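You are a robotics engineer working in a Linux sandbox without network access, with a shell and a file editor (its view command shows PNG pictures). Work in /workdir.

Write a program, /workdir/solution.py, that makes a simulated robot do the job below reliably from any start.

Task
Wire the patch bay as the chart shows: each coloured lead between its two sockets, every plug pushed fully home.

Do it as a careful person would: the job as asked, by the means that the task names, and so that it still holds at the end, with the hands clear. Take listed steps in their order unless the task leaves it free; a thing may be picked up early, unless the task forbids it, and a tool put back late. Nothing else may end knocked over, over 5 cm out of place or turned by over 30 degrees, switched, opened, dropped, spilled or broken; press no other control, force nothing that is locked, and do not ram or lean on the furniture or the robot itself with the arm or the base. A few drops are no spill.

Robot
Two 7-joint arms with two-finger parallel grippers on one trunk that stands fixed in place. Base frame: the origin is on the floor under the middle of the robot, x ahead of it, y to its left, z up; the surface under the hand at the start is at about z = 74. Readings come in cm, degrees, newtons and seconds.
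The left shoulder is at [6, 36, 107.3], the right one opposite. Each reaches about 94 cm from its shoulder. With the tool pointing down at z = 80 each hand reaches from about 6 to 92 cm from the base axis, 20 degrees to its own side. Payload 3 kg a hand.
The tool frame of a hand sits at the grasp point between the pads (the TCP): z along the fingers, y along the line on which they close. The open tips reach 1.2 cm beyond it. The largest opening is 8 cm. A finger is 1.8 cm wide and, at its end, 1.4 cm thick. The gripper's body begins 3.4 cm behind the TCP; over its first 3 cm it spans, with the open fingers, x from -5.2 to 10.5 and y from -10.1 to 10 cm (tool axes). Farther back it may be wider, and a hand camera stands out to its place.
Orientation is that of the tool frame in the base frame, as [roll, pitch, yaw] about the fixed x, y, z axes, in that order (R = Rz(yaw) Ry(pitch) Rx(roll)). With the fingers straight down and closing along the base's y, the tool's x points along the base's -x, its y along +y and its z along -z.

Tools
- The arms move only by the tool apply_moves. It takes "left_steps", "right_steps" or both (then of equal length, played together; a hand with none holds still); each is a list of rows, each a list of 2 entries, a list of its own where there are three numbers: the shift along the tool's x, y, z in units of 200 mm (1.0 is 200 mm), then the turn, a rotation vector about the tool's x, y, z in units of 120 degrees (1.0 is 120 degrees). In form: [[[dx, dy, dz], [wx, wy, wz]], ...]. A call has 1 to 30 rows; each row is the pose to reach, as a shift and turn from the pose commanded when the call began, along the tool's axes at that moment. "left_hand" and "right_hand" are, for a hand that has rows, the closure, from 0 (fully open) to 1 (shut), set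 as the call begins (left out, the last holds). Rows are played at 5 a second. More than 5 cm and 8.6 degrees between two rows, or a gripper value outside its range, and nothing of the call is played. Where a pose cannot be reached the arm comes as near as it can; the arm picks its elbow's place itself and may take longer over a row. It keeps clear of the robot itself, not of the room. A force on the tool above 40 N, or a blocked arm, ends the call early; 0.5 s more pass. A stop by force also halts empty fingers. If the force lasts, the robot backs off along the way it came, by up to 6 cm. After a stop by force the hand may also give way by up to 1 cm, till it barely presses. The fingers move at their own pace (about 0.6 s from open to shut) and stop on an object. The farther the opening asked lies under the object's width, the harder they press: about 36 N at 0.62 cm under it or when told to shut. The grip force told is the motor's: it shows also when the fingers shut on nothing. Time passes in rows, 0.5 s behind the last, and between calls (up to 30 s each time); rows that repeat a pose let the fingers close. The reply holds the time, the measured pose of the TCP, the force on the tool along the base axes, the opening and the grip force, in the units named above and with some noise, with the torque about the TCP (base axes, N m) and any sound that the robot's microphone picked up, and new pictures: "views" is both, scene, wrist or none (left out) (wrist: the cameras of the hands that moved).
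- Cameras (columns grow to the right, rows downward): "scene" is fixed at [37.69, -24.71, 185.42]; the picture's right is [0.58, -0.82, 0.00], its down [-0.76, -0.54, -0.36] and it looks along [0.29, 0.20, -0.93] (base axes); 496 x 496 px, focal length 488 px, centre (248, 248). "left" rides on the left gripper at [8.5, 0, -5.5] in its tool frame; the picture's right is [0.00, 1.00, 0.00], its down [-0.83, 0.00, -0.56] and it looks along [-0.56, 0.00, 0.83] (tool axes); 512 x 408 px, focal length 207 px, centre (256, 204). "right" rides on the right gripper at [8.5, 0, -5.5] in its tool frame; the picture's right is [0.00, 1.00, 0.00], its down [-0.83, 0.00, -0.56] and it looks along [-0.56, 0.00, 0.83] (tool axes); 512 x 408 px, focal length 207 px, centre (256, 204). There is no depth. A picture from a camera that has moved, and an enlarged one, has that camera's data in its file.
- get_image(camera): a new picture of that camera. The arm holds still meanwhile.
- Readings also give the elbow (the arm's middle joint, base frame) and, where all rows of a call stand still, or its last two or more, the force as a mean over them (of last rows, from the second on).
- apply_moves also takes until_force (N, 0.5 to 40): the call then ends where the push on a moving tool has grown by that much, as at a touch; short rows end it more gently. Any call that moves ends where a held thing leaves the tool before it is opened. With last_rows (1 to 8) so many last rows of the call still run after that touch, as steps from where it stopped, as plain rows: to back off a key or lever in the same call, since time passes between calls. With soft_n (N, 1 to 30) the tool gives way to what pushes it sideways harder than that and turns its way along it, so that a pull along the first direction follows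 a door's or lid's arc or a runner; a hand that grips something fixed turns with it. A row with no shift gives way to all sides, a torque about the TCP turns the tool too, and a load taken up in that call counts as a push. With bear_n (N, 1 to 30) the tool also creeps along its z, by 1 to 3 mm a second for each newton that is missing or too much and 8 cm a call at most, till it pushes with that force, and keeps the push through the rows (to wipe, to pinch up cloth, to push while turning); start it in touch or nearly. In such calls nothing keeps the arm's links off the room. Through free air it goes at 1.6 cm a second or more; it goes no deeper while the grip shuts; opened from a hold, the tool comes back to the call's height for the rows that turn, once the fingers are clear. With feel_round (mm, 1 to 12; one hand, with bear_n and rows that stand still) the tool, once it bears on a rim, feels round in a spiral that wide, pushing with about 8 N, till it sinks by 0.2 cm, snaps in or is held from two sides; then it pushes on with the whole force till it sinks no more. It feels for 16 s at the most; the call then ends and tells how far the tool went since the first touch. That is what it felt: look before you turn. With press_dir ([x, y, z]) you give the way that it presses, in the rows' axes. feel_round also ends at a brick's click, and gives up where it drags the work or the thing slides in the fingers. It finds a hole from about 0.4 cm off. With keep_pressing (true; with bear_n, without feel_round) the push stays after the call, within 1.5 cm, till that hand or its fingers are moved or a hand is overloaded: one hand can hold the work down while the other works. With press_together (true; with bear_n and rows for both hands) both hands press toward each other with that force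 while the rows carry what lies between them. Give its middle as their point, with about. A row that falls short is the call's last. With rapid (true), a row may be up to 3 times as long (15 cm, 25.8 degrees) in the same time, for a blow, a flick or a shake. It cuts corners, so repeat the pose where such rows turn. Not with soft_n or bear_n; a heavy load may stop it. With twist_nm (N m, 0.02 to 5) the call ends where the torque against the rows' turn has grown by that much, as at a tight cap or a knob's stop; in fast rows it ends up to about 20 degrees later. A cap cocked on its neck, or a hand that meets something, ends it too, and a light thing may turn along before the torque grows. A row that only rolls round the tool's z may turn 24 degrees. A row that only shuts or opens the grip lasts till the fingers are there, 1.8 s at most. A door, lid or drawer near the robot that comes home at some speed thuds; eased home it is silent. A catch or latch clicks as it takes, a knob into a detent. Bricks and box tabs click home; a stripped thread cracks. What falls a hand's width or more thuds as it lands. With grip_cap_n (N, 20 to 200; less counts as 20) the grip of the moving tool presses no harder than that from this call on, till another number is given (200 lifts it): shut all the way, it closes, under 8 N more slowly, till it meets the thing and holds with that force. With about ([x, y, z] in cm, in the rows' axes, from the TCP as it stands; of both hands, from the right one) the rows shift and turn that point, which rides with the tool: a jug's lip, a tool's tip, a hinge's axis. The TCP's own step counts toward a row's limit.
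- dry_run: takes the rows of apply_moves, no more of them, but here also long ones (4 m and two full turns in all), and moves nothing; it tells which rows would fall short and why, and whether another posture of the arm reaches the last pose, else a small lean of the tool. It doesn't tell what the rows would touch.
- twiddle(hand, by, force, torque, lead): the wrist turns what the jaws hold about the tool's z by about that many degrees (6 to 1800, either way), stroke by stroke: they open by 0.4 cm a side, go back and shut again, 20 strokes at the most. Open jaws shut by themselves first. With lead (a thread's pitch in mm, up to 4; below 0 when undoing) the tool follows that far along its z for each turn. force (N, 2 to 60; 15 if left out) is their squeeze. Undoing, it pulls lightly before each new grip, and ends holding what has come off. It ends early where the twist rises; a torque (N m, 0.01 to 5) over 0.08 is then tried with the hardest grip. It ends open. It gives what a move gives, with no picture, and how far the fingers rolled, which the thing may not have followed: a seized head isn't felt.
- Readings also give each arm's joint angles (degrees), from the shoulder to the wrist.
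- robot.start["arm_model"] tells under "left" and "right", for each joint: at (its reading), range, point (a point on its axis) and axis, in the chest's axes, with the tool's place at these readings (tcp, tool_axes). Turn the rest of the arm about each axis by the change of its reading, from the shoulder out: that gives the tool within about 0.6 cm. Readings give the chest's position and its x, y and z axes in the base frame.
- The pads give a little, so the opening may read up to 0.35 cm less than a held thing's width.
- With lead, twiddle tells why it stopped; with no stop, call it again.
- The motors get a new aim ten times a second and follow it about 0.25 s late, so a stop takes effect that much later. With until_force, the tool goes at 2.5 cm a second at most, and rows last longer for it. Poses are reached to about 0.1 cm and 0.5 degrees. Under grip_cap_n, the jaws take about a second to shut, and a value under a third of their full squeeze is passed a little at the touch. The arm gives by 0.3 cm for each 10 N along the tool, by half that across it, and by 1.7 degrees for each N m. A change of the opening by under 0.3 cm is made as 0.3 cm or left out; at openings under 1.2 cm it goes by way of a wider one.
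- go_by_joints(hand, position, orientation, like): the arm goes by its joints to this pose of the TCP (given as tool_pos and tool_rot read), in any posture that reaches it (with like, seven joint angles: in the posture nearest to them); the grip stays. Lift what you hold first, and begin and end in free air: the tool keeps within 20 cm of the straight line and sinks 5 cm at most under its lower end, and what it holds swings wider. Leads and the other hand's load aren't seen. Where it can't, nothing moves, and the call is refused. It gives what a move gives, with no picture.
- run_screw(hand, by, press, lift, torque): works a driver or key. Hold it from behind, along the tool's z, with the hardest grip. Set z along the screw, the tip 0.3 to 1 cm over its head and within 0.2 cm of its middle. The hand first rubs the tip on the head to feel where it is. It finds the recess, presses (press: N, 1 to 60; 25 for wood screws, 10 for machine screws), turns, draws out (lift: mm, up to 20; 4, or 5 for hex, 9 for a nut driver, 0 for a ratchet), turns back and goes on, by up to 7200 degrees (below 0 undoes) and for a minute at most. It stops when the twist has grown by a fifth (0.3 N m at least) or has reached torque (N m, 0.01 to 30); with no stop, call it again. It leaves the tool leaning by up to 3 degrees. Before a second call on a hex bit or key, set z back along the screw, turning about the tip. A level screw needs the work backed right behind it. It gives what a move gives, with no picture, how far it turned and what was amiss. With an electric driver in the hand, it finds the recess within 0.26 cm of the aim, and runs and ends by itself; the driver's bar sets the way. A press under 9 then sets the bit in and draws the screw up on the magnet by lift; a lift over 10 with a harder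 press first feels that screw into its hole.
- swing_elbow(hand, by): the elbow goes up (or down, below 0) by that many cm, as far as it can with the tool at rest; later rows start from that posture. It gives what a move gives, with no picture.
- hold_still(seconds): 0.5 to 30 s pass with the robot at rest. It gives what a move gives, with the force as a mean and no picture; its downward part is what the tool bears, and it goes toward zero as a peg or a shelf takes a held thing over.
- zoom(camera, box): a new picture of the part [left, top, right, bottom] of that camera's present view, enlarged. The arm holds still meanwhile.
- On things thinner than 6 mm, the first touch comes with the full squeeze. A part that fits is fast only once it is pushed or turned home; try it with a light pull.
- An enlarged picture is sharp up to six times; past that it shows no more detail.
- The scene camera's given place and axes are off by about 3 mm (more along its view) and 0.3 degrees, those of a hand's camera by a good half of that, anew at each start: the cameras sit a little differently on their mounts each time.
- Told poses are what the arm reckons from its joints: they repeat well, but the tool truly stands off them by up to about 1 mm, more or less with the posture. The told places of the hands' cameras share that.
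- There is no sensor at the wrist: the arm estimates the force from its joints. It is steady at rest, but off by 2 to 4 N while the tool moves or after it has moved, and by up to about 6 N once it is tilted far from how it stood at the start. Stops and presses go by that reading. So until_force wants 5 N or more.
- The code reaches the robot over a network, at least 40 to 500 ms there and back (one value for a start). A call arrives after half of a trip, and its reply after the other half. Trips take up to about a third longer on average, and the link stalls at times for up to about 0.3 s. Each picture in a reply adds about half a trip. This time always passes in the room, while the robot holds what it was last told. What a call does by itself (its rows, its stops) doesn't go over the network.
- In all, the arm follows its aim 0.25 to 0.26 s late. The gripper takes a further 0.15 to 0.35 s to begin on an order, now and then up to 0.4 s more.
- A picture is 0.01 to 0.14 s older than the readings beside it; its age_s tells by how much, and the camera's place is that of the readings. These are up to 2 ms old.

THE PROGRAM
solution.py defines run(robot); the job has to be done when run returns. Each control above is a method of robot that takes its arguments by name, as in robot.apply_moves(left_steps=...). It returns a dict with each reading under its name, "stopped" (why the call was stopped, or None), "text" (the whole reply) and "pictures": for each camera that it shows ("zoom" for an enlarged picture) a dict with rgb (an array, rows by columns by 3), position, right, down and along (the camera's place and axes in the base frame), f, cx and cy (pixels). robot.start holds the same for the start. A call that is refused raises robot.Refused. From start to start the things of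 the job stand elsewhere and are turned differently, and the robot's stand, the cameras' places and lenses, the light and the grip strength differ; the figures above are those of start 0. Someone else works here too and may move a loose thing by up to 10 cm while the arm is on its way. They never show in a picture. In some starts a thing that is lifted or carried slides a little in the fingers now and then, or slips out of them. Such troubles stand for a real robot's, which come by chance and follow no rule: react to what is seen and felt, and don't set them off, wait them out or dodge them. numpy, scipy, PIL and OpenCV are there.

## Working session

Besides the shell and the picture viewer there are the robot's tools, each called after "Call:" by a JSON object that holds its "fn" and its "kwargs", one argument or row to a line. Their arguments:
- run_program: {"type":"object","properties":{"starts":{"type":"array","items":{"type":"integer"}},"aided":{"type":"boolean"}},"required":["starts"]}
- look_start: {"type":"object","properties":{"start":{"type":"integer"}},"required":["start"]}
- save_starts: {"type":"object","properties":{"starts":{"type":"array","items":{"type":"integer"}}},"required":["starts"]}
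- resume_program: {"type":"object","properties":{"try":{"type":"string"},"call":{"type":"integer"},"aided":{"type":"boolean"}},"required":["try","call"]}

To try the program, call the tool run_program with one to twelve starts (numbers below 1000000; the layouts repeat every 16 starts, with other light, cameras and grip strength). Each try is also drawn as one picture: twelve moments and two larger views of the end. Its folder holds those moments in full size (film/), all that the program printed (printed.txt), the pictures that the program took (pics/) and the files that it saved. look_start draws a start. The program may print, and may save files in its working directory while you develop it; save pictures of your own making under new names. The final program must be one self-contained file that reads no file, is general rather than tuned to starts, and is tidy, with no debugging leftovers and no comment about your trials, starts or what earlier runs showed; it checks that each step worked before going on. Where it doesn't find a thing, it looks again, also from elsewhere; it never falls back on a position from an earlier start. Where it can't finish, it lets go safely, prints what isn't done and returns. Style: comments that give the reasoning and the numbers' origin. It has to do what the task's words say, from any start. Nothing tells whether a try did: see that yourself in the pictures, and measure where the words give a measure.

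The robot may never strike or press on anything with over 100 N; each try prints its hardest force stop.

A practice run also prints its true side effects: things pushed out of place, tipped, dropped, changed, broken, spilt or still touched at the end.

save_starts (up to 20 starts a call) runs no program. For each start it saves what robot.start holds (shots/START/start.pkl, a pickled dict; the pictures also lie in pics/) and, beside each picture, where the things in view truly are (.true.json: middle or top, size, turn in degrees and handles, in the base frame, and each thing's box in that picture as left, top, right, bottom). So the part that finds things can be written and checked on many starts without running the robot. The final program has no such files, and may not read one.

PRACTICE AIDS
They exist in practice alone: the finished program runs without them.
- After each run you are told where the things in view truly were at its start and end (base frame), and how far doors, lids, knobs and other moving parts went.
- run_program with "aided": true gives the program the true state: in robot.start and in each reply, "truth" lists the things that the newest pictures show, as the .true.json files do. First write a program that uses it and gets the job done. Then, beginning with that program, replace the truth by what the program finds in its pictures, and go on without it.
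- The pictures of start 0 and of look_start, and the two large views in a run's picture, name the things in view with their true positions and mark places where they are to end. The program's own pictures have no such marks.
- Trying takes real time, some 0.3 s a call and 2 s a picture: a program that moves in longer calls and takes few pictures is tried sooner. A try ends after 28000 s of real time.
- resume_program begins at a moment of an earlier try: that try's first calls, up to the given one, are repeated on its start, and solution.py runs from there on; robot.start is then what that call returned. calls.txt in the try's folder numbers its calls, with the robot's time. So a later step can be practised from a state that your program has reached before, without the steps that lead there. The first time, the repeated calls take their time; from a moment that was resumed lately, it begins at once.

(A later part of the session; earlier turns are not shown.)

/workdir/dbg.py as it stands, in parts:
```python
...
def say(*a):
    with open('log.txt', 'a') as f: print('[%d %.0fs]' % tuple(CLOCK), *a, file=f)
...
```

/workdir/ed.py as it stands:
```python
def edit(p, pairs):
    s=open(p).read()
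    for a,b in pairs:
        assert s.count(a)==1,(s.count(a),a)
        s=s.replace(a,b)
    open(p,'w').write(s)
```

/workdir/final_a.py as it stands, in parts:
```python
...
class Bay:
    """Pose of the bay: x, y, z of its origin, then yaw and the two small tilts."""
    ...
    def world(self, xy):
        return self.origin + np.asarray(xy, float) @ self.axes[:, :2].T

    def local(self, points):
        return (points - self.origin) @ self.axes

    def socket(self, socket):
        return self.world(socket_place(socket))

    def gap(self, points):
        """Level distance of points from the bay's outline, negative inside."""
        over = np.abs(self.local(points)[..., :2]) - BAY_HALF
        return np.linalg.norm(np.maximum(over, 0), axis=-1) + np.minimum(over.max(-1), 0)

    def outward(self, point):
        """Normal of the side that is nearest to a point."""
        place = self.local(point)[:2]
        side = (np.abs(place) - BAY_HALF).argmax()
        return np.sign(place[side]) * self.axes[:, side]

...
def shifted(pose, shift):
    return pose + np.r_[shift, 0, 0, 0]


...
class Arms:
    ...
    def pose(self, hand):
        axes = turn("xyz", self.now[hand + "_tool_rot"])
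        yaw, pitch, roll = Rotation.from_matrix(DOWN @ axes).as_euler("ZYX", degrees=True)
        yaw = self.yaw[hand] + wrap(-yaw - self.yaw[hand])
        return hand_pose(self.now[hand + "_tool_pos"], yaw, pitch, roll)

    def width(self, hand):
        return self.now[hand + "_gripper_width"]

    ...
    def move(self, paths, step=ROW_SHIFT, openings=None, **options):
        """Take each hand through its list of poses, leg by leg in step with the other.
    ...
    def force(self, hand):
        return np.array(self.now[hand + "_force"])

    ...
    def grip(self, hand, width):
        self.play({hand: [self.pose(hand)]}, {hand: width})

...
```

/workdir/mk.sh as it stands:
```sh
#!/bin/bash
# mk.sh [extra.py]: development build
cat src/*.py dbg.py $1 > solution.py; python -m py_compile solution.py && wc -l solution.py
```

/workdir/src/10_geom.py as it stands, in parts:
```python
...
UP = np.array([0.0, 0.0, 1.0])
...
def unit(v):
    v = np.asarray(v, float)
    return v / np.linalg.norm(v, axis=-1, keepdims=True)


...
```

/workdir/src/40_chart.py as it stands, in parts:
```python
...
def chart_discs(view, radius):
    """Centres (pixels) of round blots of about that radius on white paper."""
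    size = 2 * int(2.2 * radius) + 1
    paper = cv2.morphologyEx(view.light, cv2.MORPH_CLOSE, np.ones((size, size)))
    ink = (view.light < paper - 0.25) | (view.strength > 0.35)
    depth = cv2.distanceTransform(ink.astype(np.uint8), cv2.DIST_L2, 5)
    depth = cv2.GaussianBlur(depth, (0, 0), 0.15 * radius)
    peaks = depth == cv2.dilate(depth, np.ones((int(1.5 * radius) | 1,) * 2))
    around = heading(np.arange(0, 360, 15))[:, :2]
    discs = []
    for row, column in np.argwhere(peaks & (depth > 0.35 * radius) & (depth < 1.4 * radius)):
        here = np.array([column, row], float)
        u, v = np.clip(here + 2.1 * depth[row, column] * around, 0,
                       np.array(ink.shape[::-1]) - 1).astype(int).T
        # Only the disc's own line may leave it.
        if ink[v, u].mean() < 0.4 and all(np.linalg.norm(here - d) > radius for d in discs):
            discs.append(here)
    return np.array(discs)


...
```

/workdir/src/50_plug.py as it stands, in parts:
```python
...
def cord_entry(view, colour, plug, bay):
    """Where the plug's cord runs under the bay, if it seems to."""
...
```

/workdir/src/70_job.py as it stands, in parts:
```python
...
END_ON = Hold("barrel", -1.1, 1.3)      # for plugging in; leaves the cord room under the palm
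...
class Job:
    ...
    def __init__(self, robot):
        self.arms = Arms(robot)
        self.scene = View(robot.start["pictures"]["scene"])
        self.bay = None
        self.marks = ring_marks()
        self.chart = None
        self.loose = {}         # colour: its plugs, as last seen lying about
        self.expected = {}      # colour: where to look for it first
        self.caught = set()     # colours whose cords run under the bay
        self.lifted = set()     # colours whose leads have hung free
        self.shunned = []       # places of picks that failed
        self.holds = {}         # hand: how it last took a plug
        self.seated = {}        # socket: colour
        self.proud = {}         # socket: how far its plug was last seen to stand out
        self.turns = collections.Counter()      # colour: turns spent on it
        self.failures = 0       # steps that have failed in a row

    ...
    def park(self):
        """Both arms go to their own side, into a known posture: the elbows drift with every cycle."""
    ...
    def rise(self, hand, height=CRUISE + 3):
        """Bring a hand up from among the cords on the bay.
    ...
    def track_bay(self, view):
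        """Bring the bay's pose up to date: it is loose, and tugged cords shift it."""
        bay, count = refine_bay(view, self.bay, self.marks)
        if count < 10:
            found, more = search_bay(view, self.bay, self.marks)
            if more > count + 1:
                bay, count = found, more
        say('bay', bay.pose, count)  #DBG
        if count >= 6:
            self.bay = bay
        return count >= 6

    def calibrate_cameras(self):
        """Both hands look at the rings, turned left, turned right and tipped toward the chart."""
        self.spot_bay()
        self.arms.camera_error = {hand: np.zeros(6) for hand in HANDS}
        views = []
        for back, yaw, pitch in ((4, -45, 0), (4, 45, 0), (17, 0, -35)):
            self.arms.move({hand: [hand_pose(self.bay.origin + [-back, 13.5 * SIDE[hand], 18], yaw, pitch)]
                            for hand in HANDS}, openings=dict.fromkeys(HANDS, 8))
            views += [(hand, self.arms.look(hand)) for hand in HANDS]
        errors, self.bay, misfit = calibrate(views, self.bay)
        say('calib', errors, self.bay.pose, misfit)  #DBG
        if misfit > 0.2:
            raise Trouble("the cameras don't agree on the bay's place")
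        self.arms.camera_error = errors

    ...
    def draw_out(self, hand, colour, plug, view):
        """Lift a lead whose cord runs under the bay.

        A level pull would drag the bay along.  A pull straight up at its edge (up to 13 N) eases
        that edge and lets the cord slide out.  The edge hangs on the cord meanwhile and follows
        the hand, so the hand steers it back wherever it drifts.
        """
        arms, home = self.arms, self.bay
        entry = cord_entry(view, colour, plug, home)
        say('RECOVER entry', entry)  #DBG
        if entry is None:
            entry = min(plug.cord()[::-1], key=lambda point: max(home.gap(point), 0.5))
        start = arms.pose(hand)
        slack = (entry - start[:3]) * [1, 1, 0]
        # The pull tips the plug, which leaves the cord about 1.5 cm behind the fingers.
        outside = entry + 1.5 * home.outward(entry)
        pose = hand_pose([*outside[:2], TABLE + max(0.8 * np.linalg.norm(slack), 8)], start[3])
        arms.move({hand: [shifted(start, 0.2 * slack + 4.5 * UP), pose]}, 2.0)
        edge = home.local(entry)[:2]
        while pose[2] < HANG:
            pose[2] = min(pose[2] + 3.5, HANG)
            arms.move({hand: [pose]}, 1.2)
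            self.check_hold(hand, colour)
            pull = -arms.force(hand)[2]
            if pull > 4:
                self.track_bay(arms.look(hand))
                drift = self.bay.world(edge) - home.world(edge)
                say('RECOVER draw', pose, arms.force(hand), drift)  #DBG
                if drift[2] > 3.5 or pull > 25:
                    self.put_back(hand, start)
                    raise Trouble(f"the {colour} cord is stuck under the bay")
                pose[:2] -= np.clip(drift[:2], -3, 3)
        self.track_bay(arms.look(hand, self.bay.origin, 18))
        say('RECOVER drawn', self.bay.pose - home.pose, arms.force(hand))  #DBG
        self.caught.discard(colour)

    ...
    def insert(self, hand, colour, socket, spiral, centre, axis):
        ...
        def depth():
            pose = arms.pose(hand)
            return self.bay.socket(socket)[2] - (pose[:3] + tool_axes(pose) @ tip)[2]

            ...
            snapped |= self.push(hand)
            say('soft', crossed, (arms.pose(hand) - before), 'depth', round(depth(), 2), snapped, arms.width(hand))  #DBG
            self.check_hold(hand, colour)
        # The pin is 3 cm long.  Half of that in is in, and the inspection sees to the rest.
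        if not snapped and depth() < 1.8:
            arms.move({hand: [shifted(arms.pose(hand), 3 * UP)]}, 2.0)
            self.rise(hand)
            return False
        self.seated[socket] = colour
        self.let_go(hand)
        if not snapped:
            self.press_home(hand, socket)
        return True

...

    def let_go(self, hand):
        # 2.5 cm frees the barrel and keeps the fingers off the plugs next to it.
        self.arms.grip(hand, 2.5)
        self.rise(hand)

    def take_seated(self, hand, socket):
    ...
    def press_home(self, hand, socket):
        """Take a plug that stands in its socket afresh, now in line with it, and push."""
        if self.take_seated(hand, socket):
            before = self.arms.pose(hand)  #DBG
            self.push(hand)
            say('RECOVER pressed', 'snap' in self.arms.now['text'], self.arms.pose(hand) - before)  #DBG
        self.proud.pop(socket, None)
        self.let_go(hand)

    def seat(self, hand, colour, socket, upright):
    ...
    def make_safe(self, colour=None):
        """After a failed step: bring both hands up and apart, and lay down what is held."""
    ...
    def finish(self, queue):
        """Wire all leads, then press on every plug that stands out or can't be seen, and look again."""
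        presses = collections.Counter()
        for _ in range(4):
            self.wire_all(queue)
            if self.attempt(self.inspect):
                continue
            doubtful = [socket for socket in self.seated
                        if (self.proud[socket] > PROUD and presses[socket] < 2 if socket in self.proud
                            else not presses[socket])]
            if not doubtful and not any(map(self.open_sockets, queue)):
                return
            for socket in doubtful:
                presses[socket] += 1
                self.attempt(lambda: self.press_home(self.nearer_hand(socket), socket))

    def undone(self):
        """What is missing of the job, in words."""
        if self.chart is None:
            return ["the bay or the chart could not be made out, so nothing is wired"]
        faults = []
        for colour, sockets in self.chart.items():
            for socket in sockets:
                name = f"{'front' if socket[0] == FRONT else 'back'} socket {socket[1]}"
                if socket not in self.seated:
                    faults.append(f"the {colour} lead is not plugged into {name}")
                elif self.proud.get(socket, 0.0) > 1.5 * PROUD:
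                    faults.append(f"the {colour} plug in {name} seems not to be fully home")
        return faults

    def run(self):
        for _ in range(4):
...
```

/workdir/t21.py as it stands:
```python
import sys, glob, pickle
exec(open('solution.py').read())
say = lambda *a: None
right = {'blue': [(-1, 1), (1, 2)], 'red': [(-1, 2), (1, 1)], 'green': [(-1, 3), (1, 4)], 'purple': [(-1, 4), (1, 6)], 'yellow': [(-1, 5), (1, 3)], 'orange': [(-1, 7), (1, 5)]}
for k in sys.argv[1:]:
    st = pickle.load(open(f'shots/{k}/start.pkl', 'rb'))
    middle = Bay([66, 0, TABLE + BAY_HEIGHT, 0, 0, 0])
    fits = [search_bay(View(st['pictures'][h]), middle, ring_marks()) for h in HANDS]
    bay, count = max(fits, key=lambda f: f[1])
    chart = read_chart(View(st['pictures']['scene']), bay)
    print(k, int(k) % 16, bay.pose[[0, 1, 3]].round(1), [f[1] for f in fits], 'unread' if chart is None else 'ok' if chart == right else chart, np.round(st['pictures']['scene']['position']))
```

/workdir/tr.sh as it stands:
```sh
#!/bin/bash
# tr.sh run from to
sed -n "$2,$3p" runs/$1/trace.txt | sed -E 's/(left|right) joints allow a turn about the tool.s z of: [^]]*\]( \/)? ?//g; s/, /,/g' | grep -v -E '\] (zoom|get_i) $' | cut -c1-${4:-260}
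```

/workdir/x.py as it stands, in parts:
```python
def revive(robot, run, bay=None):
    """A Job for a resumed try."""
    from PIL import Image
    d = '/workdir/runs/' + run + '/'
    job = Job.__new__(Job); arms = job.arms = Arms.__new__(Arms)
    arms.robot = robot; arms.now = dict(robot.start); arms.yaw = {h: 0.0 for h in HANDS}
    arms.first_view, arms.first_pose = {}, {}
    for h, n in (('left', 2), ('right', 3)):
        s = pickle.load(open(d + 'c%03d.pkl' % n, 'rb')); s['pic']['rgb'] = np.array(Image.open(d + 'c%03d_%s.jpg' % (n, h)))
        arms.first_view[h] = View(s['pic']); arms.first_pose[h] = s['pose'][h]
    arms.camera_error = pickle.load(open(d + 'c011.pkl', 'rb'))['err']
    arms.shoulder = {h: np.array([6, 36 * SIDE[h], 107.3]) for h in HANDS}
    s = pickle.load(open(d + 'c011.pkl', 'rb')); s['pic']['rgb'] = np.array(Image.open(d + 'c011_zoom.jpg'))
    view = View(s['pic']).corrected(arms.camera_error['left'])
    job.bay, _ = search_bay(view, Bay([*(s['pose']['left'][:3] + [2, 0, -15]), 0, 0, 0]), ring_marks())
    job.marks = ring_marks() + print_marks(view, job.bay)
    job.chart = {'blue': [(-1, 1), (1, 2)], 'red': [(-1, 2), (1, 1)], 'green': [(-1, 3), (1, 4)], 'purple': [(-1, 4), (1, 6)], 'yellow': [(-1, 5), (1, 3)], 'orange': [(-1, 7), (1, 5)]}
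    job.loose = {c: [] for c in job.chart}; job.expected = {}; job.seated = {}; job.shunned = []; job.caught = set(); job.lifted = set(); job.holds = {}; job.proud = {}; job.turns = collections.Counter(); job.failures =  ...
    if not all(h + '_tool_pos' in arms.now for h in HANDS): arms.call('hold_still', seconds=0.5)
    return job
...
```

View /workdir/v/a.png

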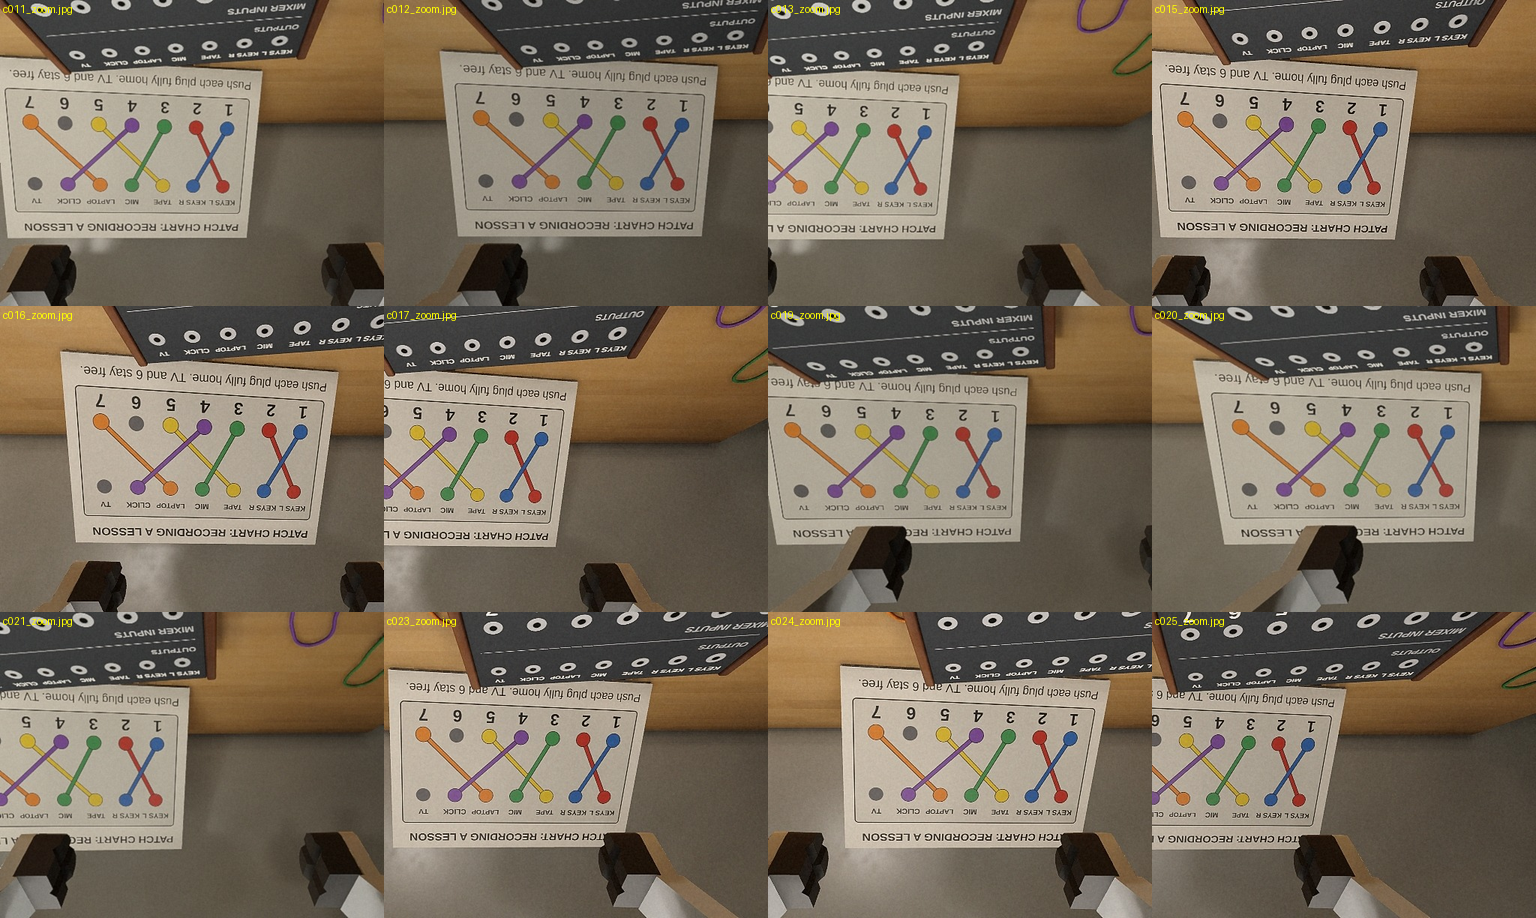

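```bash
cd /workdir && cat > /tmp/edits6.py <<'EOF'
from ed import edit
edit('src/40_chart.py', [
('''        u, v = np.clip(here + 2.1 * depth[row, column] * around, 0,
                       np.array(ink.shape[::-1]) - 1).astype(int).T
        # Only the disc's own line may leave it.
        if ink[v, u].mean() < 0.4 and all(np.linalg.norm(here - d) > radius for d in discs):
            discs.append(here)
''','''        ring = (here + 2.1 * depth[row, column] * around).astype(int)
        if ring.min() < 0 or (ring >= ink.shape[::-1]).any():
            continue
        # Only the disc's own line may leave it.
        alone = ink[ring[:, 1], ring[:, 0]].mean() < 0.4
        if alone and all(np.linalg.norm(here - disc) > radius for disc in discs):
            discs.append(here)
'''),
])
EOF
PYTHONPATH=. python /tmp/edits6.py; ./mk.sh; python t21.py $(seq 500 519) $(seq 0 15) 2>&1 | awk '{print $1, $(NF-4), $(NF-3), $(NF-2)}' | grep -c ok; cat > t22.py <<'EOF'
import glob, re, sys, numpy as np
for f in sorted(glob.glob('runs/0[2345]*/log.txt')):
    L = open(f).read()
    if 'END' not in L or 'inject' in L: continue
    b = [np.array(m.split(), float) for m in re.findall(r'\] bay \[([^\]]*)\]', L)]
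    d = b[-1] - b[0]
    print(f.split('/')[1][0:3] + '/' + f.split('start')[1][:-8], '%.1f/%.0f/%d' % (np.hypot(*d[:2]), d[3], L.count('RECOVER drawn')), end='  ')
EOF
python t22.py
```

```text
1796 solution.py
28
024/49 0.0/0/0  024/51 0.1/0/0  030/65 2.3/-5/1  030/68 2.0/5/2  031/70 0.1/1/2  031/71 0.3/-0/1  031/75 0.2/0/1  031/76 0.4/2/2  032/72 3.0/0/2  032/73 0.1/0/5  032/78 0.6/1/2  032/79 0.1/0/1  034/81 0.4/-1/1  034/86 0.5/1/2  034/90 0.1/0/2  034/95 0.1/0/1  035/80 0.3/-0/1  035/82 0.1/0/1  035/83 0.2/-0/1  035/85 0.1/0/0  035/89 0.3/0/1  035/93 0.4/-0/1  043/103 0.2/-1/1  043/104 3.4/-1/2  043/107 0.1/0/1  043/108 2.4/9/2  043/110 1.1/0/2  
```

```bash
cd /workdir && cat > /tmp/edits7.py <<'EOF'
from ed import edit
edit('src/70_job.py', [
('''        self.bay = None
        self.marks''','''        self.bay = None
        self.home = None        # the bay's place when a hand first had hold of it, by a cord or a plug
        self.marks'''),
('''        if count < 10:
            found, more''','''        # Twelve rings also fit a bay that has moved by one column; only the lettering rules that out.
        if count < 15:
            found, more'''),
('''        arms, home = self.arms, self.bay
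        entry = cord_entry(view, colour, plug, home)
''','''        arms, before = self.arms, self.bay
        self.note_home()
        entry = cord_entry(view, colour, plug, before)
'''),
('''max(home.gap(point), 0.5))''','''max(before.gap(point), 0.5))'''),
('''1.5 * home.outward(entry)''','''1.5 * before.outward(entry)'''),
('''        edge = home.local(entry)[:2]''','''        edge = before.local(entry)[:2]'''),
('''self.bay.world(edge) - home.world(edge)''','''self.bay.world(edge) - before.world(edge)'''),
('''self.bay.pose - home.pose''','''self.bay.pose - before.pose'''),
('''    def calibrate_cameras(self):
''','''    def note_home(self):
        if self.home is None:
            self.home = self.bay.origin

    def calibrate_cameras(self):
'''),
('''        self.seated[socket] = colour
        self.let_go(hand)
''','''        self.seated[socket] = colour
        self.note_home()
        self.let_go(hand, socket)
'''),
('''    def let_go(self, hand):
        # 2.5 cm frees the barrel and keeps the fingers off the plugs next to it.
        self.arms.grip(hand, 2.5)
        self.rise(hand)
''','''    def way_home(self):
        return (self.home - self.bay.origin) * [1, 1, 0]

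    def handles(self):
        """Seated plugs by which to slide the bay back, the best first; none while it is near its place.

        It may be 5 cm off, and 3.5 leaves a margin.  A pull that passes within 5 cm
        of its middle turns it by no more than about 2 degrees to the cm.
        """
        if not self.seated or np.linalg.norm(self.way_home()) < 3.5:
            return []
        across = np.cross(UP, unit(self.way_home()))
        lever = {socket: abs((self.bay.socket(socket) - self.bay.origin) @ across) for socket in self.seated}
        return sorted((socket for socket in lever if lever[socket] < 5), key=lever.get)

    def let_go(self, hand, socket):
        """Let go of the plug in a socket; if cords have dragged the bay, slide that back by it first."""
        arms = self.arms
        if socket in self.handles():
            start, way = arms.pose(hand), self.way_home()
            # The bay slides at about 8 N, so 18 means that something is in its way.
            arms.move({hand: [shifted(start, unit(way) * min(np.linalg.norm(way), 6))]}, 0.5, until_force=18)
            self.bay = Bay(shifted(self.bay.pose, (arms.pose(hand) - start)[:3] * [1, 1, 0]))
            say('RECOVER slid', way, arms.pose(hand) - start, arms.force(hand))  #DBG
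        # 2.5 cm frees the barrel and keeps the fingers off the plugs next to it.
        arms.grip(hand, 2.5)
        self.rise(hand)
'''),
('''        self.proud.pop(socket, None)
        self.let_go(hand)
''','''        self.proud.pop(socket, None)
        self.let_go(hand, socket)
'''),
('''            self.let_go(hand)
            return
''','''            self.let_go(hand, socket)
            return
'''),
('''                            else not presses[socket])]
''','''                            else not presses[socket])] or self.handles()[:1]
'''),
('''        """Wire all leads, then press on every plug that stands out or can't be seen, and look again."""
''','''        """Wire all leads and inspect them; mend what is amiss, and look again.

        A plug that stands out is pressed up to twice, one that can't be seen once.
        """
'''),
('''                    faults.append(f"the {colour} plug in {name} seems not to be fully home")
''','''                    faults.append(f"the {colour} plug in {name} seems not to be fully home")
        if self.home is not None and np.linalg.norm(self.way_home()) > 5:
            faults.append("the bay has been dragged out of its place")
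'''),
])
EOF
PYTHONPATH=. python /tmp/edits7.py; sed -i 's/job.failures = 0/job.failures = 0; job.home = None/' res.py; cat > e36.py <<'EOF'
def run(robot):
    job = revive(robot, '038_start54')
    arms = job.arms
    job.seated = {(-1, 5): 'yellow'}; job.holds['left'] = END_ON; job.lifted.add('yellow')
    job.chart = {'yellow': job.chart['yellow']}
    job.make_safe('yellow')
    job.home = job.bay.origin + [-4, -2.5, 0]
    say('home', job.home)
    job.finish(['yellow'])
    say('left', job.way_home(), job.undone())
    job.home = job.bay.origin + [3, -7, 0]
    say('home', job.home)
    job.finish(['yellow'])
    say('left', job.way_home(), job.undone())
    job.park()
EOF
cat res.py e36.py > x.py; ./mk.sh x.py
```

```text
1868 solution.py
```

Call:
{"fn": "resume_program", "kwargs": {
  "try": "038_start54",
  "call": 124,
  "aided": true
}}

```text
start 54: the program crashed; ended at 294 s after 12 calls; force stops 0; side effects: none; picture: runs/047_start54/film.png
truly, at the start (base frame, cm): red patch lead middle [63.8, 20.3, 74.4]; red plug middle [53.5, 25.8, 74.7], turned 58.0 degrees; red plug middle [52.3, 21.9, 74.7], turned -105.0 degrees; blue patch lead middle [71.5, -37.9, 74.3]; blue plug middle [60.1, -35.6, 74.7], turned 9.0 degrees; blue plug middle [60.0, -39.8, 74.7], turned 80.0 degrees; yellow patch lead middle [66.9, -10.0, 74.3]; yellow plug middle [55.4, -8.3, 74.7], turned -70.0 degrees; yellow plug middle [55.5, -12.4, 74.7], turned 63.0 degrees; green patch lead middle [73.4, 36.7, 74.3]; green plug middle [63.8, 43.4, 74.7], turned 43.0 degrees; green plug middle [62.1, 39.6, 74.7], turned -103.0 degrees; orange patch lead middle [74.6, -23.5, 74.3]; orange plug middle [62.9, -24.6, 74.7], turned 73.0 degrees;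 orange plug middle [64.1, -28.6, 74.7], turned 95.0 degrees; purple patch lead middle [64.8, 15.7, 74.4]
truly, at the end (base frame, cm): red patch lead middle [63.8, 20.3, 74.4]; red plug middle [53.5, 25.8, 74.7], turned 31.0 degrees; red plug middle [52.3, 21.9, 74.7], turned -106.0 degrees; blue patch lead middle [71.5, -37.9, 74.3]; blue plug middle [60.1, -35.6, 74.7], turned 9.0 degrees; blue plug middle [60.0, -39.8, 74.7], turned 80.0 degrees; yellow patch lead middle [58.1, -0.9, 77.7]; yellow plug middle [67.2, -1.7, 79.6], turned -80.0 degrees; yellow plug middle [54.4, -0.3, 74.8], turned 1.0 degrees; green patch lead middle [73.4, 36.7, 74.3]; green plug middle [63.8, 43.4, 74.7], turned 43.0 degrees; green plug middle [62.1, 39.6, 74.7], turned -103.0 degrees; orange patch lead middle [74.6, -23.5, 74.3]; orange plug middle [62.9, -24.6, 74.7], turned 73.0 degrees; orange plug middle [64.1, -28.6, 74.7], turned 95.0 degrees; purple patch lead middle [64.8, 15.7, 74.4]
Traceback (most recent call last):
  File "solution.py", line 1862, in run
    job.finish(['yellow'])
    ~~~~~~~~~~^^^^^^^^^^^^
  File "solution.py", line 1750, in finish
    self.wire_all(queue)
    ~~~~~~~~~~~~~^^^^^^^
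  File "solution.py", line 1700, in wire_all
    trouble = self.attempt(lambda: self.wire(colour), colour)
  File "solution.py", line 1681, in attempt
    step()
    ~~~~^^
  File "solution.py", line 1700, in <lambda>
    trouble = self.attempt(lambda: self.wire(colour), colour)
                                   ~~~~~~~~~^^^^^^^^
  File "solution.py", line 1590, in wire
    giver, plug, hold, view = self.choose_pick(colour)
                              ~~~~~~~~~~~~~~~~^^^^^^^^
  File "solution.py", line 1191, in choose_pick
    view = self.look_for(looker, colour, place)
  File "solution.py", line 1107, in look_for
    self.note_plugs(view, point, colour)
    ~~~~~~~~~~~~~~~^^^^^^^^^^^^^^^^^^^^^
  File "solution.py", line 1079, in note_plugs
    if self.open_sockets(colour):
       ~~~~~~~~~~~~~~~~~^^^^^^^^
  File "solution.py", line 1585, in open_sockets
    return [socket for socket in sorted(self.chart[colour]) if socket not in self.seated]
                                        ~~~~~~~~~~^^^^^^^^
KeyError: 'blue'
```

```bash
cd /workdir && sed -i "s/    job.chart = {'yellow': job.chart\['yellow'\]}/    job.chart = {'yellow': job.chart['yellow']}; job.loose = {'yellow': []}/" e36.py; cat res.py e36.py > x.py; ./mk.sh x.py
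```

```text
1868 solution.py
```

Call:
{"fn": "resume_program", "kwargs": {
  "try": "038_start54",
  "call": 124,
  "aided": true
}}

```text
start 54: the program ran to its end; ended at 416 s after 68 calls; force stops 0; side effects: none; picture: runs/048_start54/film.png
truly, at the start (base frame, cm): red patch lead middle [63.8, 20.3, 74.4]; red plug middle [53.5, 25.8, 74.7], turned 58.0 degrees; red plug middle [52.3, 21.9, 74.7], turned -105.0 degrees; blue patch lead middle [71.5, -37.9, 74.3]; blue plug middle [60.1, -35.6, 74.7], turned 9.0 degrees; blue plug middle [60.0, -39.8, 74.7], turned 80.0 degrees; yellow patch lead middle [66.9, -10.0, 74.3]; yellow plug middle [55.4, -8.3, 74.7], turned -70.0 degrees; yellow plug middle [55.5, -12.4, 74.7], turned 63.0 degrees; green patch lead middle [73.4, 36.7, 74.3]; green plug middle [63.8, 43.4, 74.7], turned 43.0 degrees; green plug middle [62.1, 39.6, 74.7], turned -103.0 degrees; orange patch lead middle [74.6, -23.5, 74.3]; orange plug middle [62.9, -24.6, 74.7], turned 73.0 degrees; orange plug middle [64.1, -28.6, 74.7], turned 95.0 degrees; purple patch lead middle [64.8, 15.7, 74.4]
truly, at the end (base frame, cm): red patch lead middle [63.8, 20.4, 74.3]; red plug middle [53.5, 25.8, 74.7], turned 52.0 degrees; red plug middle [52.3, 21.9, 74.7], turned -98.0 degrees; blue patch lead middle [71.5, -37.9, 74.3]; blue plug middle [60.1, -35.6, 74.7], turned 9.0 degrees; blue plug middle [60.0, -39.8, 74.7], turned 80.0 degrees; yellow patch lead middle [68.9, 2.5, 83.9]; yellow plug middle [65.2, -2.2, 79.6], turned -79.0 degrees; yellow plug middle [72.8, 6.4, 79.7], turned 11.0 degrees; green patch lead middle [73.4, 36.7, 74.3]; green plug middle [63.8, 43.4, 74.7], turned 43.0 degrees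; green plug middle [62.1, 39.6, 74.7], turned -103.0 degrees; orange patch lead middle [74.6, -23.5, 74.3]; orange plug middle [62.9, -24.6, 74.7], turned 73.0 degrees; orange plug middle [64.1, -28.6, 74.7], turned 95.0 degrees; purple patch lead middle [64.8, 15.7, 74.4]
```

```bash
cd /workdir; cut -c1-200 runs/048_start54/log.txt | grep -v cost
```

```text
[8 284s] home [66.99  0.09 79.17]
[8 284s] ===== yellow (1, 3)
[12 294s] found right [([54.2, -1.1, 74.7, 81.8, 0.0], 0.7)]
[14 297s] fixed [53.98 -1.25 75.01 81.82 -1.05] 0.69176435
[16 303s] grip barrel [ 53.94  -1.25  75.63 -98.18   0.    -4.  ] 0.16 2.9 touched False 75.72
[17 304s] width 1.26
[23 318s] ===== yellow (1, 3)
[26 324s] found right [([48.2, -3.7, 74.7, 204.0, 0.0], 0.64)]
[28 326s] fixed [ 47.8   -3.92  75.47 202.21 -11.67] 0.69826347
[30 332s] grip pin [45.03 -5.06 75.32 22.21  0.    0.  ] 0.0 2.1 touched False 75.35
[31 333s] width 0.53
[33 336s] held [ 0.83 -3.1   8.24] [0.56]
[36 344s] took 1.33 [-3.0, -1.4, 0.4] [2.0, 1.0, -1.1]
[39 349s] held [-0.01  1.1  91.7 ] [0.68]
[41 352s] bay [69.45  2.58 79.08  2.1   0.28  0.8 ] 29
[43 362s] feel [ 0.    0.1  -3.87  0.   -0.1  -0.8 ] depth 3.19 True stopped in row 3 (left hand): it sank and bears again, or is 1.33
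[44 363s] RECOVER slid [-2.46 -2.49  0.  ] [-0.49 -0.44  0.   -0.2   0.    0.1 ] [-5.7 -4.4  3.1]
[50 376s] bay [68.98  2.09 79.09  2.74  0.17  0.53] 22
[54 387s] bay [68.86  2.23 79.06  2.77  0.26  0.52] 29
[55 387s] bay [68.86  2.1  79.09  2.67  0.14  0.35] 29
[57 392s] bay [68.79  2.19 79.07  2.79  0.31  0.55] 27
[58 392s] bay [68.89  2.04 79.    2.73  0.08  0.4 ] 29
[58 392s] CHECK {(-1, 5): [0.04, 0.02, 0.04, 0.04], (1, 3): [0.06, 0.04, 0.04]}
[58 392s] FEET missing set()
[58 392s] left [-1.9  -1.96  0.  ] []
[58 392s] home [71.89 -4.96 79.  ]
[62 403s] bay [68.85  2.26 79.06  2.77  0.26  0.54] 29
[63 403s] bay [68.84  2.1  79.08  2.69  0.15  0.36] 29
[65 407s] bay [68.79  2.16 79.08  2.8   0.31  0.54] 27
[66 407s] bay [68.88  2.05 79.02  2.74  0.06  0.43] 29
[66 407s] CHECK {(-1, 5): [0.04, 0.02, 0.04, 0.04], (1, 3): [0.04, 0.06, 0.06]}
[66 407s] FEET missing set()
[66 407s] left [ 3.01 -7.01 -0.  ] ['the bay has been dragged out of its place']
```

```bash
cd /workdir && ./tr.sh 048_start54 17 23 150; ./tr.sh 048_start54 31 46 150; grep "^\[44 " runs/048_start54/trace.txt | cut -c150-
```

```text
[17 304.0s] apply | l [54.0,-1.2,75.6,-98.1,0.0,-4.0] w1.26 F[1,-1,1] J[21,41,15,113,-28,26,-40] 
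[18 306.9s] apply | l [49.4,-1.4,96.0,-53.3,0.2,-2.2] w1.26 F[1,0,0] J[19,13,23,121,-10,48,-6] 
[19 309.8s] apply | l [44.0,-1.8,82.6,0.1,-0.1,0.3] w1.26 F[2,0,1] J[28,23,16,130,-13,28,54] 
[20 313.2s] apply | l [44.3,-1.7,76.6,0.4,-0.4,-0.2] w1.29 F[6,0,2] J[31,32,12,128,-17,22,58] 
[21 315.2s] apply | l [44.3,-1.7,76.6,0.6,-0.3,-0.2] w4.97 F[3,-1,2] J[31,32,12,127,-17,22,58] 
[22 316.5s] apply | l [43.8,-1.6,82.3,-0.3,0.4,-0.0] w4.97 F[0,0,0] J[28,23,16,130,-13,28,53] 
[23 318.4s] apply | l [43.9,-1.6,101.0,-0.2,0.0,0.1] w4.97 F[0,0,0] J[24,2,21,126,-1,52,45] heard: thud
[31 333.0s] apply | r [45.0,-5.0,75.4,22.3,0.1,0.0] w0.53 F[0,0,0] J[11,33,22,133,-36,20,42] 
[32 335.9s] apply | l [58.3,16.6,94.4,-90.4,-45.1,-0.3] w4.97 F[-2,0,1] J[7,12,4,128,62,51,-125] | r [56.1,2.5,97.0,0.2,0.0,0.0] w0.53 F[-1,0,1] J[7,2
[34 339.8s] apply | l [56.2,6.0,108.2,-89.9,-40.8,0.1] w2.06 F[-2,0,0] J[13,0,10,123,50,51,-98] | r [56.1,0.6,97.0,89.9,-41.0,0.7] w0.53 F[-3,-2,-2] J
[35 342.5s] apply | l [56.1,4.1,99.5,-89.9,-40.8,0.1] w2.06 F[-2,0,0] J[14,9,12,125,57,42,-107] 
[36 343.8s] apply | l [56.0,4.1,99.5,-89.9,-40.9,0.2] w1.33 F[-3,-1,0] J[14,9,12,125,57,42,-107] 
[37 345.3s] apply | r [56.1,0.6,97.1,90.1,-40.9,0.5] w5.00 F[0,-2,0] J[-41,48,74,126,-20,22,-53] 
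[38 349.1s] apply | l [56.0,5.6,100.1,-0.2,-0.2,0.0] w1.33 F[0,0,0] J[30,10,1,116,0,54,31] | r [56.1,-8.4,95.8,89.8,-45.0,-0.3] w5.00 F[0,1,-1] J[-58,
[40 352.4s] apply | l [74.8,6.9,91.7,2.3,1.6,-0.2] w1.33 F[0,0,1] J[24,46,-1,71,1,64,25] | r [45.9,-36.0,101.0,45.0,-0.2,-0.0] w5.00 F[-2,0,-3] J[-127
[42 356.6s] apply | l [73.3,6.8,85.4,2.3,1.8,0.3] w1.33 F[1,-1,1] J[24,48,0,77,2,56,25] 
[43 361.7s] apply | l [73.3,6.9,81.6,2.3,1.7,-0.5] w1.33 F[-1,1,4] J[24,52,-1,76,1,53,25] the left tool went since the first touch: [-0.01,0.06,-2.84]
[44 363.3s] apply | l [72.8,6.4,81.6,2.1,1.7,-0.4] w1.33 F[-6,-4,3] J[24,52,-1,77,1,52,25] stopped in row 5 (left hand): the force on the tool changed
[45 365.4s] apply | l [72.8,6.4,81.6,2.2,1.5,-0.4] w2.52 F[0,-1,1] J[24,52,-1,78,1,52,25] 
[46 367.7s] apply | l [73.2,6.6,85.1,2.2,0.5,-0.0] w2.52 F[0,-1,1] J[24,48,-1,79,1,54,25] 
f: [260.0, -110.0] / stopped in row 5 (left hand): the force on the tool changed by as much as was asked; the commanded pose now lies on the row's line, as
```

View /workdir/runs/048_start54/film.png

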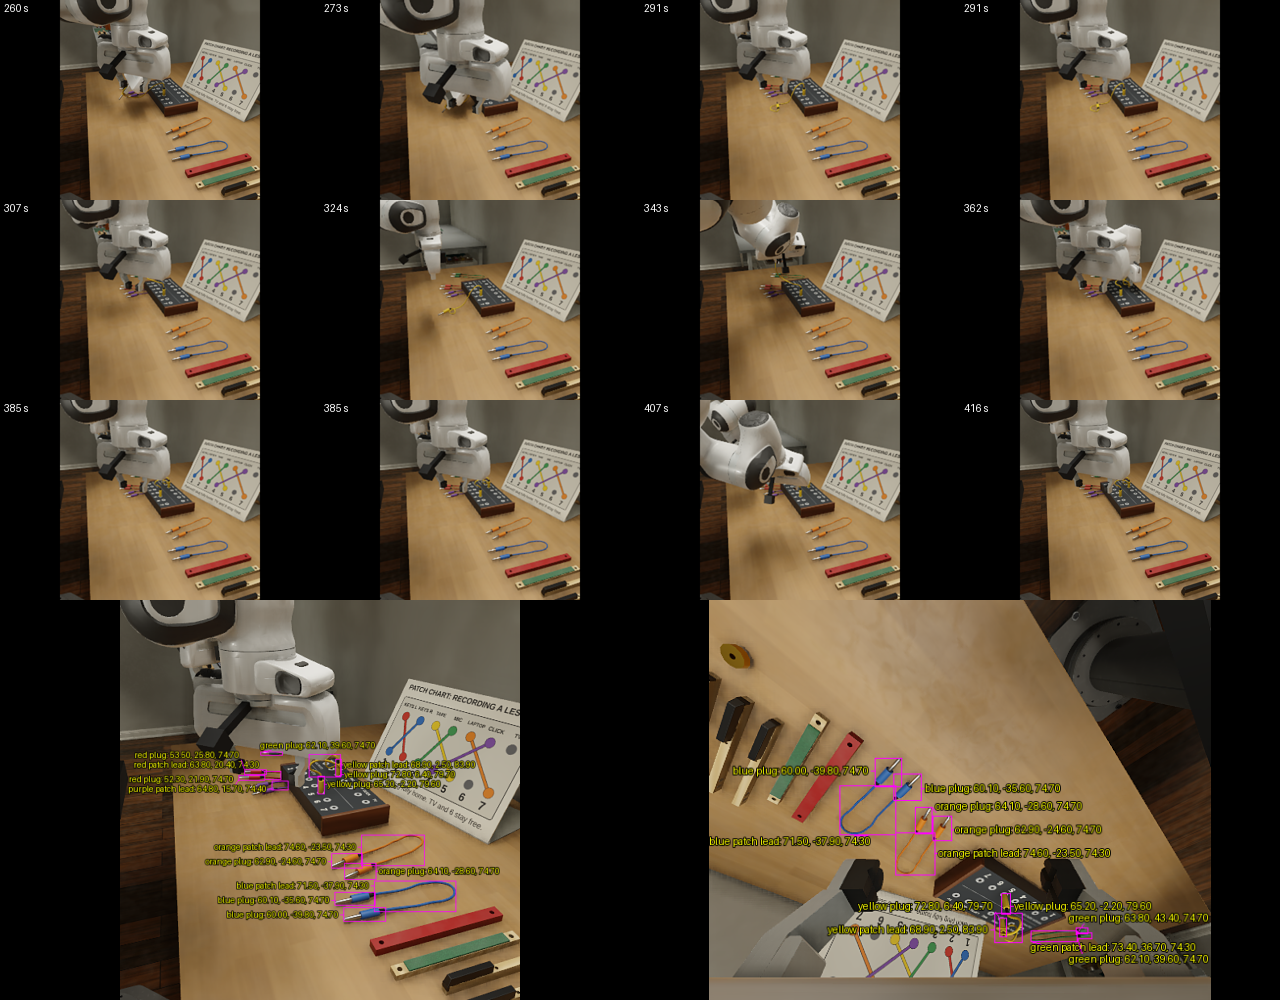

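```bash
cd /workdir && sed -n '1,2p;165,170p' runs/048_start54/calls.txt; wc -l runs/048_start54/calls.txt; cat > e37.py <<'EOF'
def run(robot):
    job = revive(robot, '038_start54')
    arms = job.arms; hand = 'left'
    def go(tag, way, step=0.5, **o):
        start = arms.pose(hand)
        try:
            r = arms.move({hand: [shifted(start, np.array(way, float))]}, step, **o)
        except Trouble as t: r = t
        say(tag, r, arms.pose(hand) - start, arms.force(hand), arms.width(hand))
    go('25', [-2.5, -2.5, 0], until_force=25)
    go('25 back', [2.5, 2.5, 0], until_force=25)
    go('up', [0, 0, 0.15])
    go('18 lifted', [-2.5, -2.5, 0], until_force=18)
    go('18 lifted back', [2.5, 2.5, 0], until_force=18)
    go('soft', [-2.5, -2.5, 0], soft_n=3)
    go('soft back', [2.5, 2.5, 0], soft_n=3)
    go('soft+until', [2, -2.5, 0], soft_n=3, until_force=25)
    job.bay = Bay([69.45 + arms.pose(hand)[0] - 73.3, 2.58 + arms.pose(hand)[1] - 6.9, 79.08, 2.1, 0, 0])
    arms.grip(hand, 2.5); job.rise(hand)
EOF
cat res.py e37.py > x.py; ./mk.sh x.py
```

```text
1 4.3 s apply_moves
2 4.4 s get_image
165 352.6 s get_image
166 356.6 s apply_moves
167 361.7 s apply_moves
168 363.3 s apply_moves
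169 365.4 s apply_moves
170 367.7 s apply_moves
192 runs/048_start54/calls.txt
1872 solution.py
```

```bash
cd /workdir && cat e37.py && ls runs | tail -5 && grep -n "def let_go" -A45 src/70_job.py
```

```text
def run(robot):
    job = revive(robot, '038_start54')
    arms = job.arms; hand = 'left'
    def go(tag, way, step=0.5, **o):
        start = arms.pose(hand)
        try:
            r = arms.move({hand: [shifted(start, np.array(way, float))]}, step, **o)
        except Trouble as t: r = t
        say(tag, r, arms.pose(hand) - start, arms.force(hand), arms.width(hand))
    go('25', [-2.5, -2.5, 0], until_force=25)
    go('25 back', [2.5, 2.5, 0], until_force=25)
    go('up', [0, 0, 0.15])
    go('18 lifted', [-2.5, -2.5, 0], until_force=18)
    go('18 lifted back', [2.5, 2.5, 0], until_force=18)
    go('soft', [-2.5, -2.5, 0], soft_n=3)
    go('soft back', [2.5, 2.5, 0], soft_n=3)
    go('soft+until', [2, -2.5, 0], soft_n=3, until_force=25)
    job.bay = Bay([69.45 + arms.pose(hand)[0] - 73.3, 2.58 + arms.pose(hand)[1] - 6.9, 79.08, 2.1, 0, 0])
    arms.grip(hand, 2.5); job.rise(hand)
046_start511
046_start513
046_start519
047_start54
048_start54
709:    def let_go(self, hand, socket):
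710-        """Let go of the plug in a socket; if cords have dragged the bay, slide that back by it first."""
711-        arms = self.arms
712-        if socket in self.handles():
713-            start, way = arms.pose(hand), self.way_home()
714-            # The bay slides at about 8 N, so 18 means that something is in its way.
715-            arms.move({hand: [shifted(start, unit(way) * min(np.linalg.norm(way), 6))]}, 0.5, until_force=18)
716-            self.bay = Bay(shifted(self.bay.pose, (arms.pose(hand) - start)[:3] * [1, 1, 0]))
717-            say('RECOVER slid', way, arms.pose(hand) - start, arms.force(hand))  #DBG
718-        # 2.5 cm frees the barrel and keeps the fingers off the plugs next to it.
719-        arms.grip(hand, 2.5)
720-        self.rise(hand)
721-
722-    def take_seated(self, hand, socket):
723-        """Close the fingers on the barrel of a plug that stands in its socket; gives whether it is there."""
724-        arms = self.arms
725-        slant = self.slant(hand, socket)
726-        self.travel(hand, hand_pose(self.bay.socket(socket) + 15 * UP, self.bay.yaw, slant), 2.5)
727-        self.track_bay(arms.look(hand))
728-        height = SEATED_TOP - BARREL_HALF - END_ON.along + self.proud.get(socket, 0.0)
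729-        pose = hand_pose(self.bay.socket(socket) + height * UP, self.bay.yaw, slant)
730-        arms.move({hand: [shifted(pose, 10 * UP), shifted(pose, 4 * UP)]}, 1.6)
731-        arms.move({hand: [pose]}, 0.5, until_force=15)
732-        self.take(hand, END_ON)
733-        say('RECOVER seated grip', socket, arms.pose(hand) - pose, arms.width(hand))  #DBG
734-        if arms.width(hand) < END_ON.width - 0.25:
735-            del self.seated[socket]
736-        return socket in self.seated
737-
738-    def press_home(self, hand, socket):
739-        """Take a plug that stands in its socket afresh, now in line with it, and push."""
740-        if self.take_seated(hand, socket):
741-            before = self.arms.pose(hand)  #DBG
742-            self.push(hand)
743-            say('RECOVER pressed', 'snap' in self.arms.now['text'], self.arms.pose(hand) - before)  #DBG
744-        self.proud.pop(socket, None)
745-        self.let_go(hand, socket)
746-
747-    def seat(self, hand, colour, socket, upright):
748-        """Plug in what the hand shows to the other one from the upright pose."""
749-        if self.insert(hand, colour, socket, 5, *self.measure_hold(hand, colour)):
750-            return
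751-        # It may have turned in the fingers on the way, so it is measured once more.
752-        self.show(hand, upright)
753-        if not self.insert(hand, colour, socket, 9, *self.measure_hold(hand, colour)):
754-            raise Trouble(f"the {colour} plug didn't find its socket")
```

Call:
{"fn": "resume_program", "kwargs": {
  "try": "048_start54",
  "call": 167,
  "aided": true
}}

```text
start 54: the program ran to its end; ended at 394 s after 14 calls; force stops 0; side effects: none; picture: runs/049_start54/film.png
truly, at the start (base frame, cm): red patch lead middle [63.8, 20.3, 74.4]; red plug middle [53.5, 25.8, 74.7], turned 58.0 degrees; red plug middle [52.3, 21.9, 74.7], turned -105.0 degrees; blue patch lead middle [71.5, -37.9, 74.3]; blue plug middle [60.1, -35.6, 74.7], turned 9.0 degrees; blue plug middle [60.0, -39.8, 74.7], turned 80.0 degrees; yellow patch lead middle [66.9, -10.0, 74.3]; yellow plug middle [55.4, -8.3, 74.7], turned -70.0 degrees; yellow plug middle [55.5, -12.4, 74.7], turned 63.0 degrees; green patch lead middle [73.4, 36.7, 74.3]; green plug middle [63.8, 43.4, 74.7], turned 43.0 degrees; green plug middle [62.1, 39.6, 74.7], turned -103.0 degrees; orange patch lead middle [74.6, -23.5, 74.3]; orange plug middle [62.9, -24.6, 74.7], turned 73.0 degrees; orange plug middle [64.1, -28.6, 74.7], turned 95.0 degrees; purple patch lead middle [64.8, 15.7, 74.4]
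truly, at the end (base frame, cm): red patch lead middle [63.8, 20.5, 74.5]; red plug middle [53.5, 25.8, 74.7], turned 64.0 degrees; red plug middle [52.2, 21.9, 74.7], turned -117.0 degrees; blue patch lead middle [71.5, -37.9, 74.3]; blue plug middle [60.1, -35.6, 74.7], turned 9.0 degrees; blue plug middle [60.0, -39.8, 74.7], turned 80.0 degrees; yellow patch lead middle [70.0, 0.6, 83.8]; yellow plug middle [65.5, -3.1, 79.5], turned -89.0 degrees; yellow plug middle [74.6, 3.8, 79.5], turned 11.0 degrees; green patch lead middle [73.4, 36.7, 74.3]; green plug middle [62.1, 39.6, 74.7], turned -103.0 degrees; orange patch lead middle [74.6, -23.5, 74.3]; orange plug middle [62.9, -24.6, 74.7], turned 73.0 degrees; orange plug middle [64.1, -28.6, 74.7], turned 95.0 degrees; purple patch lead middle [64.8, 15.7, 74.4]; purple plug middle [53.4, 16.2, 74.7], turned -77.0 degrees
```

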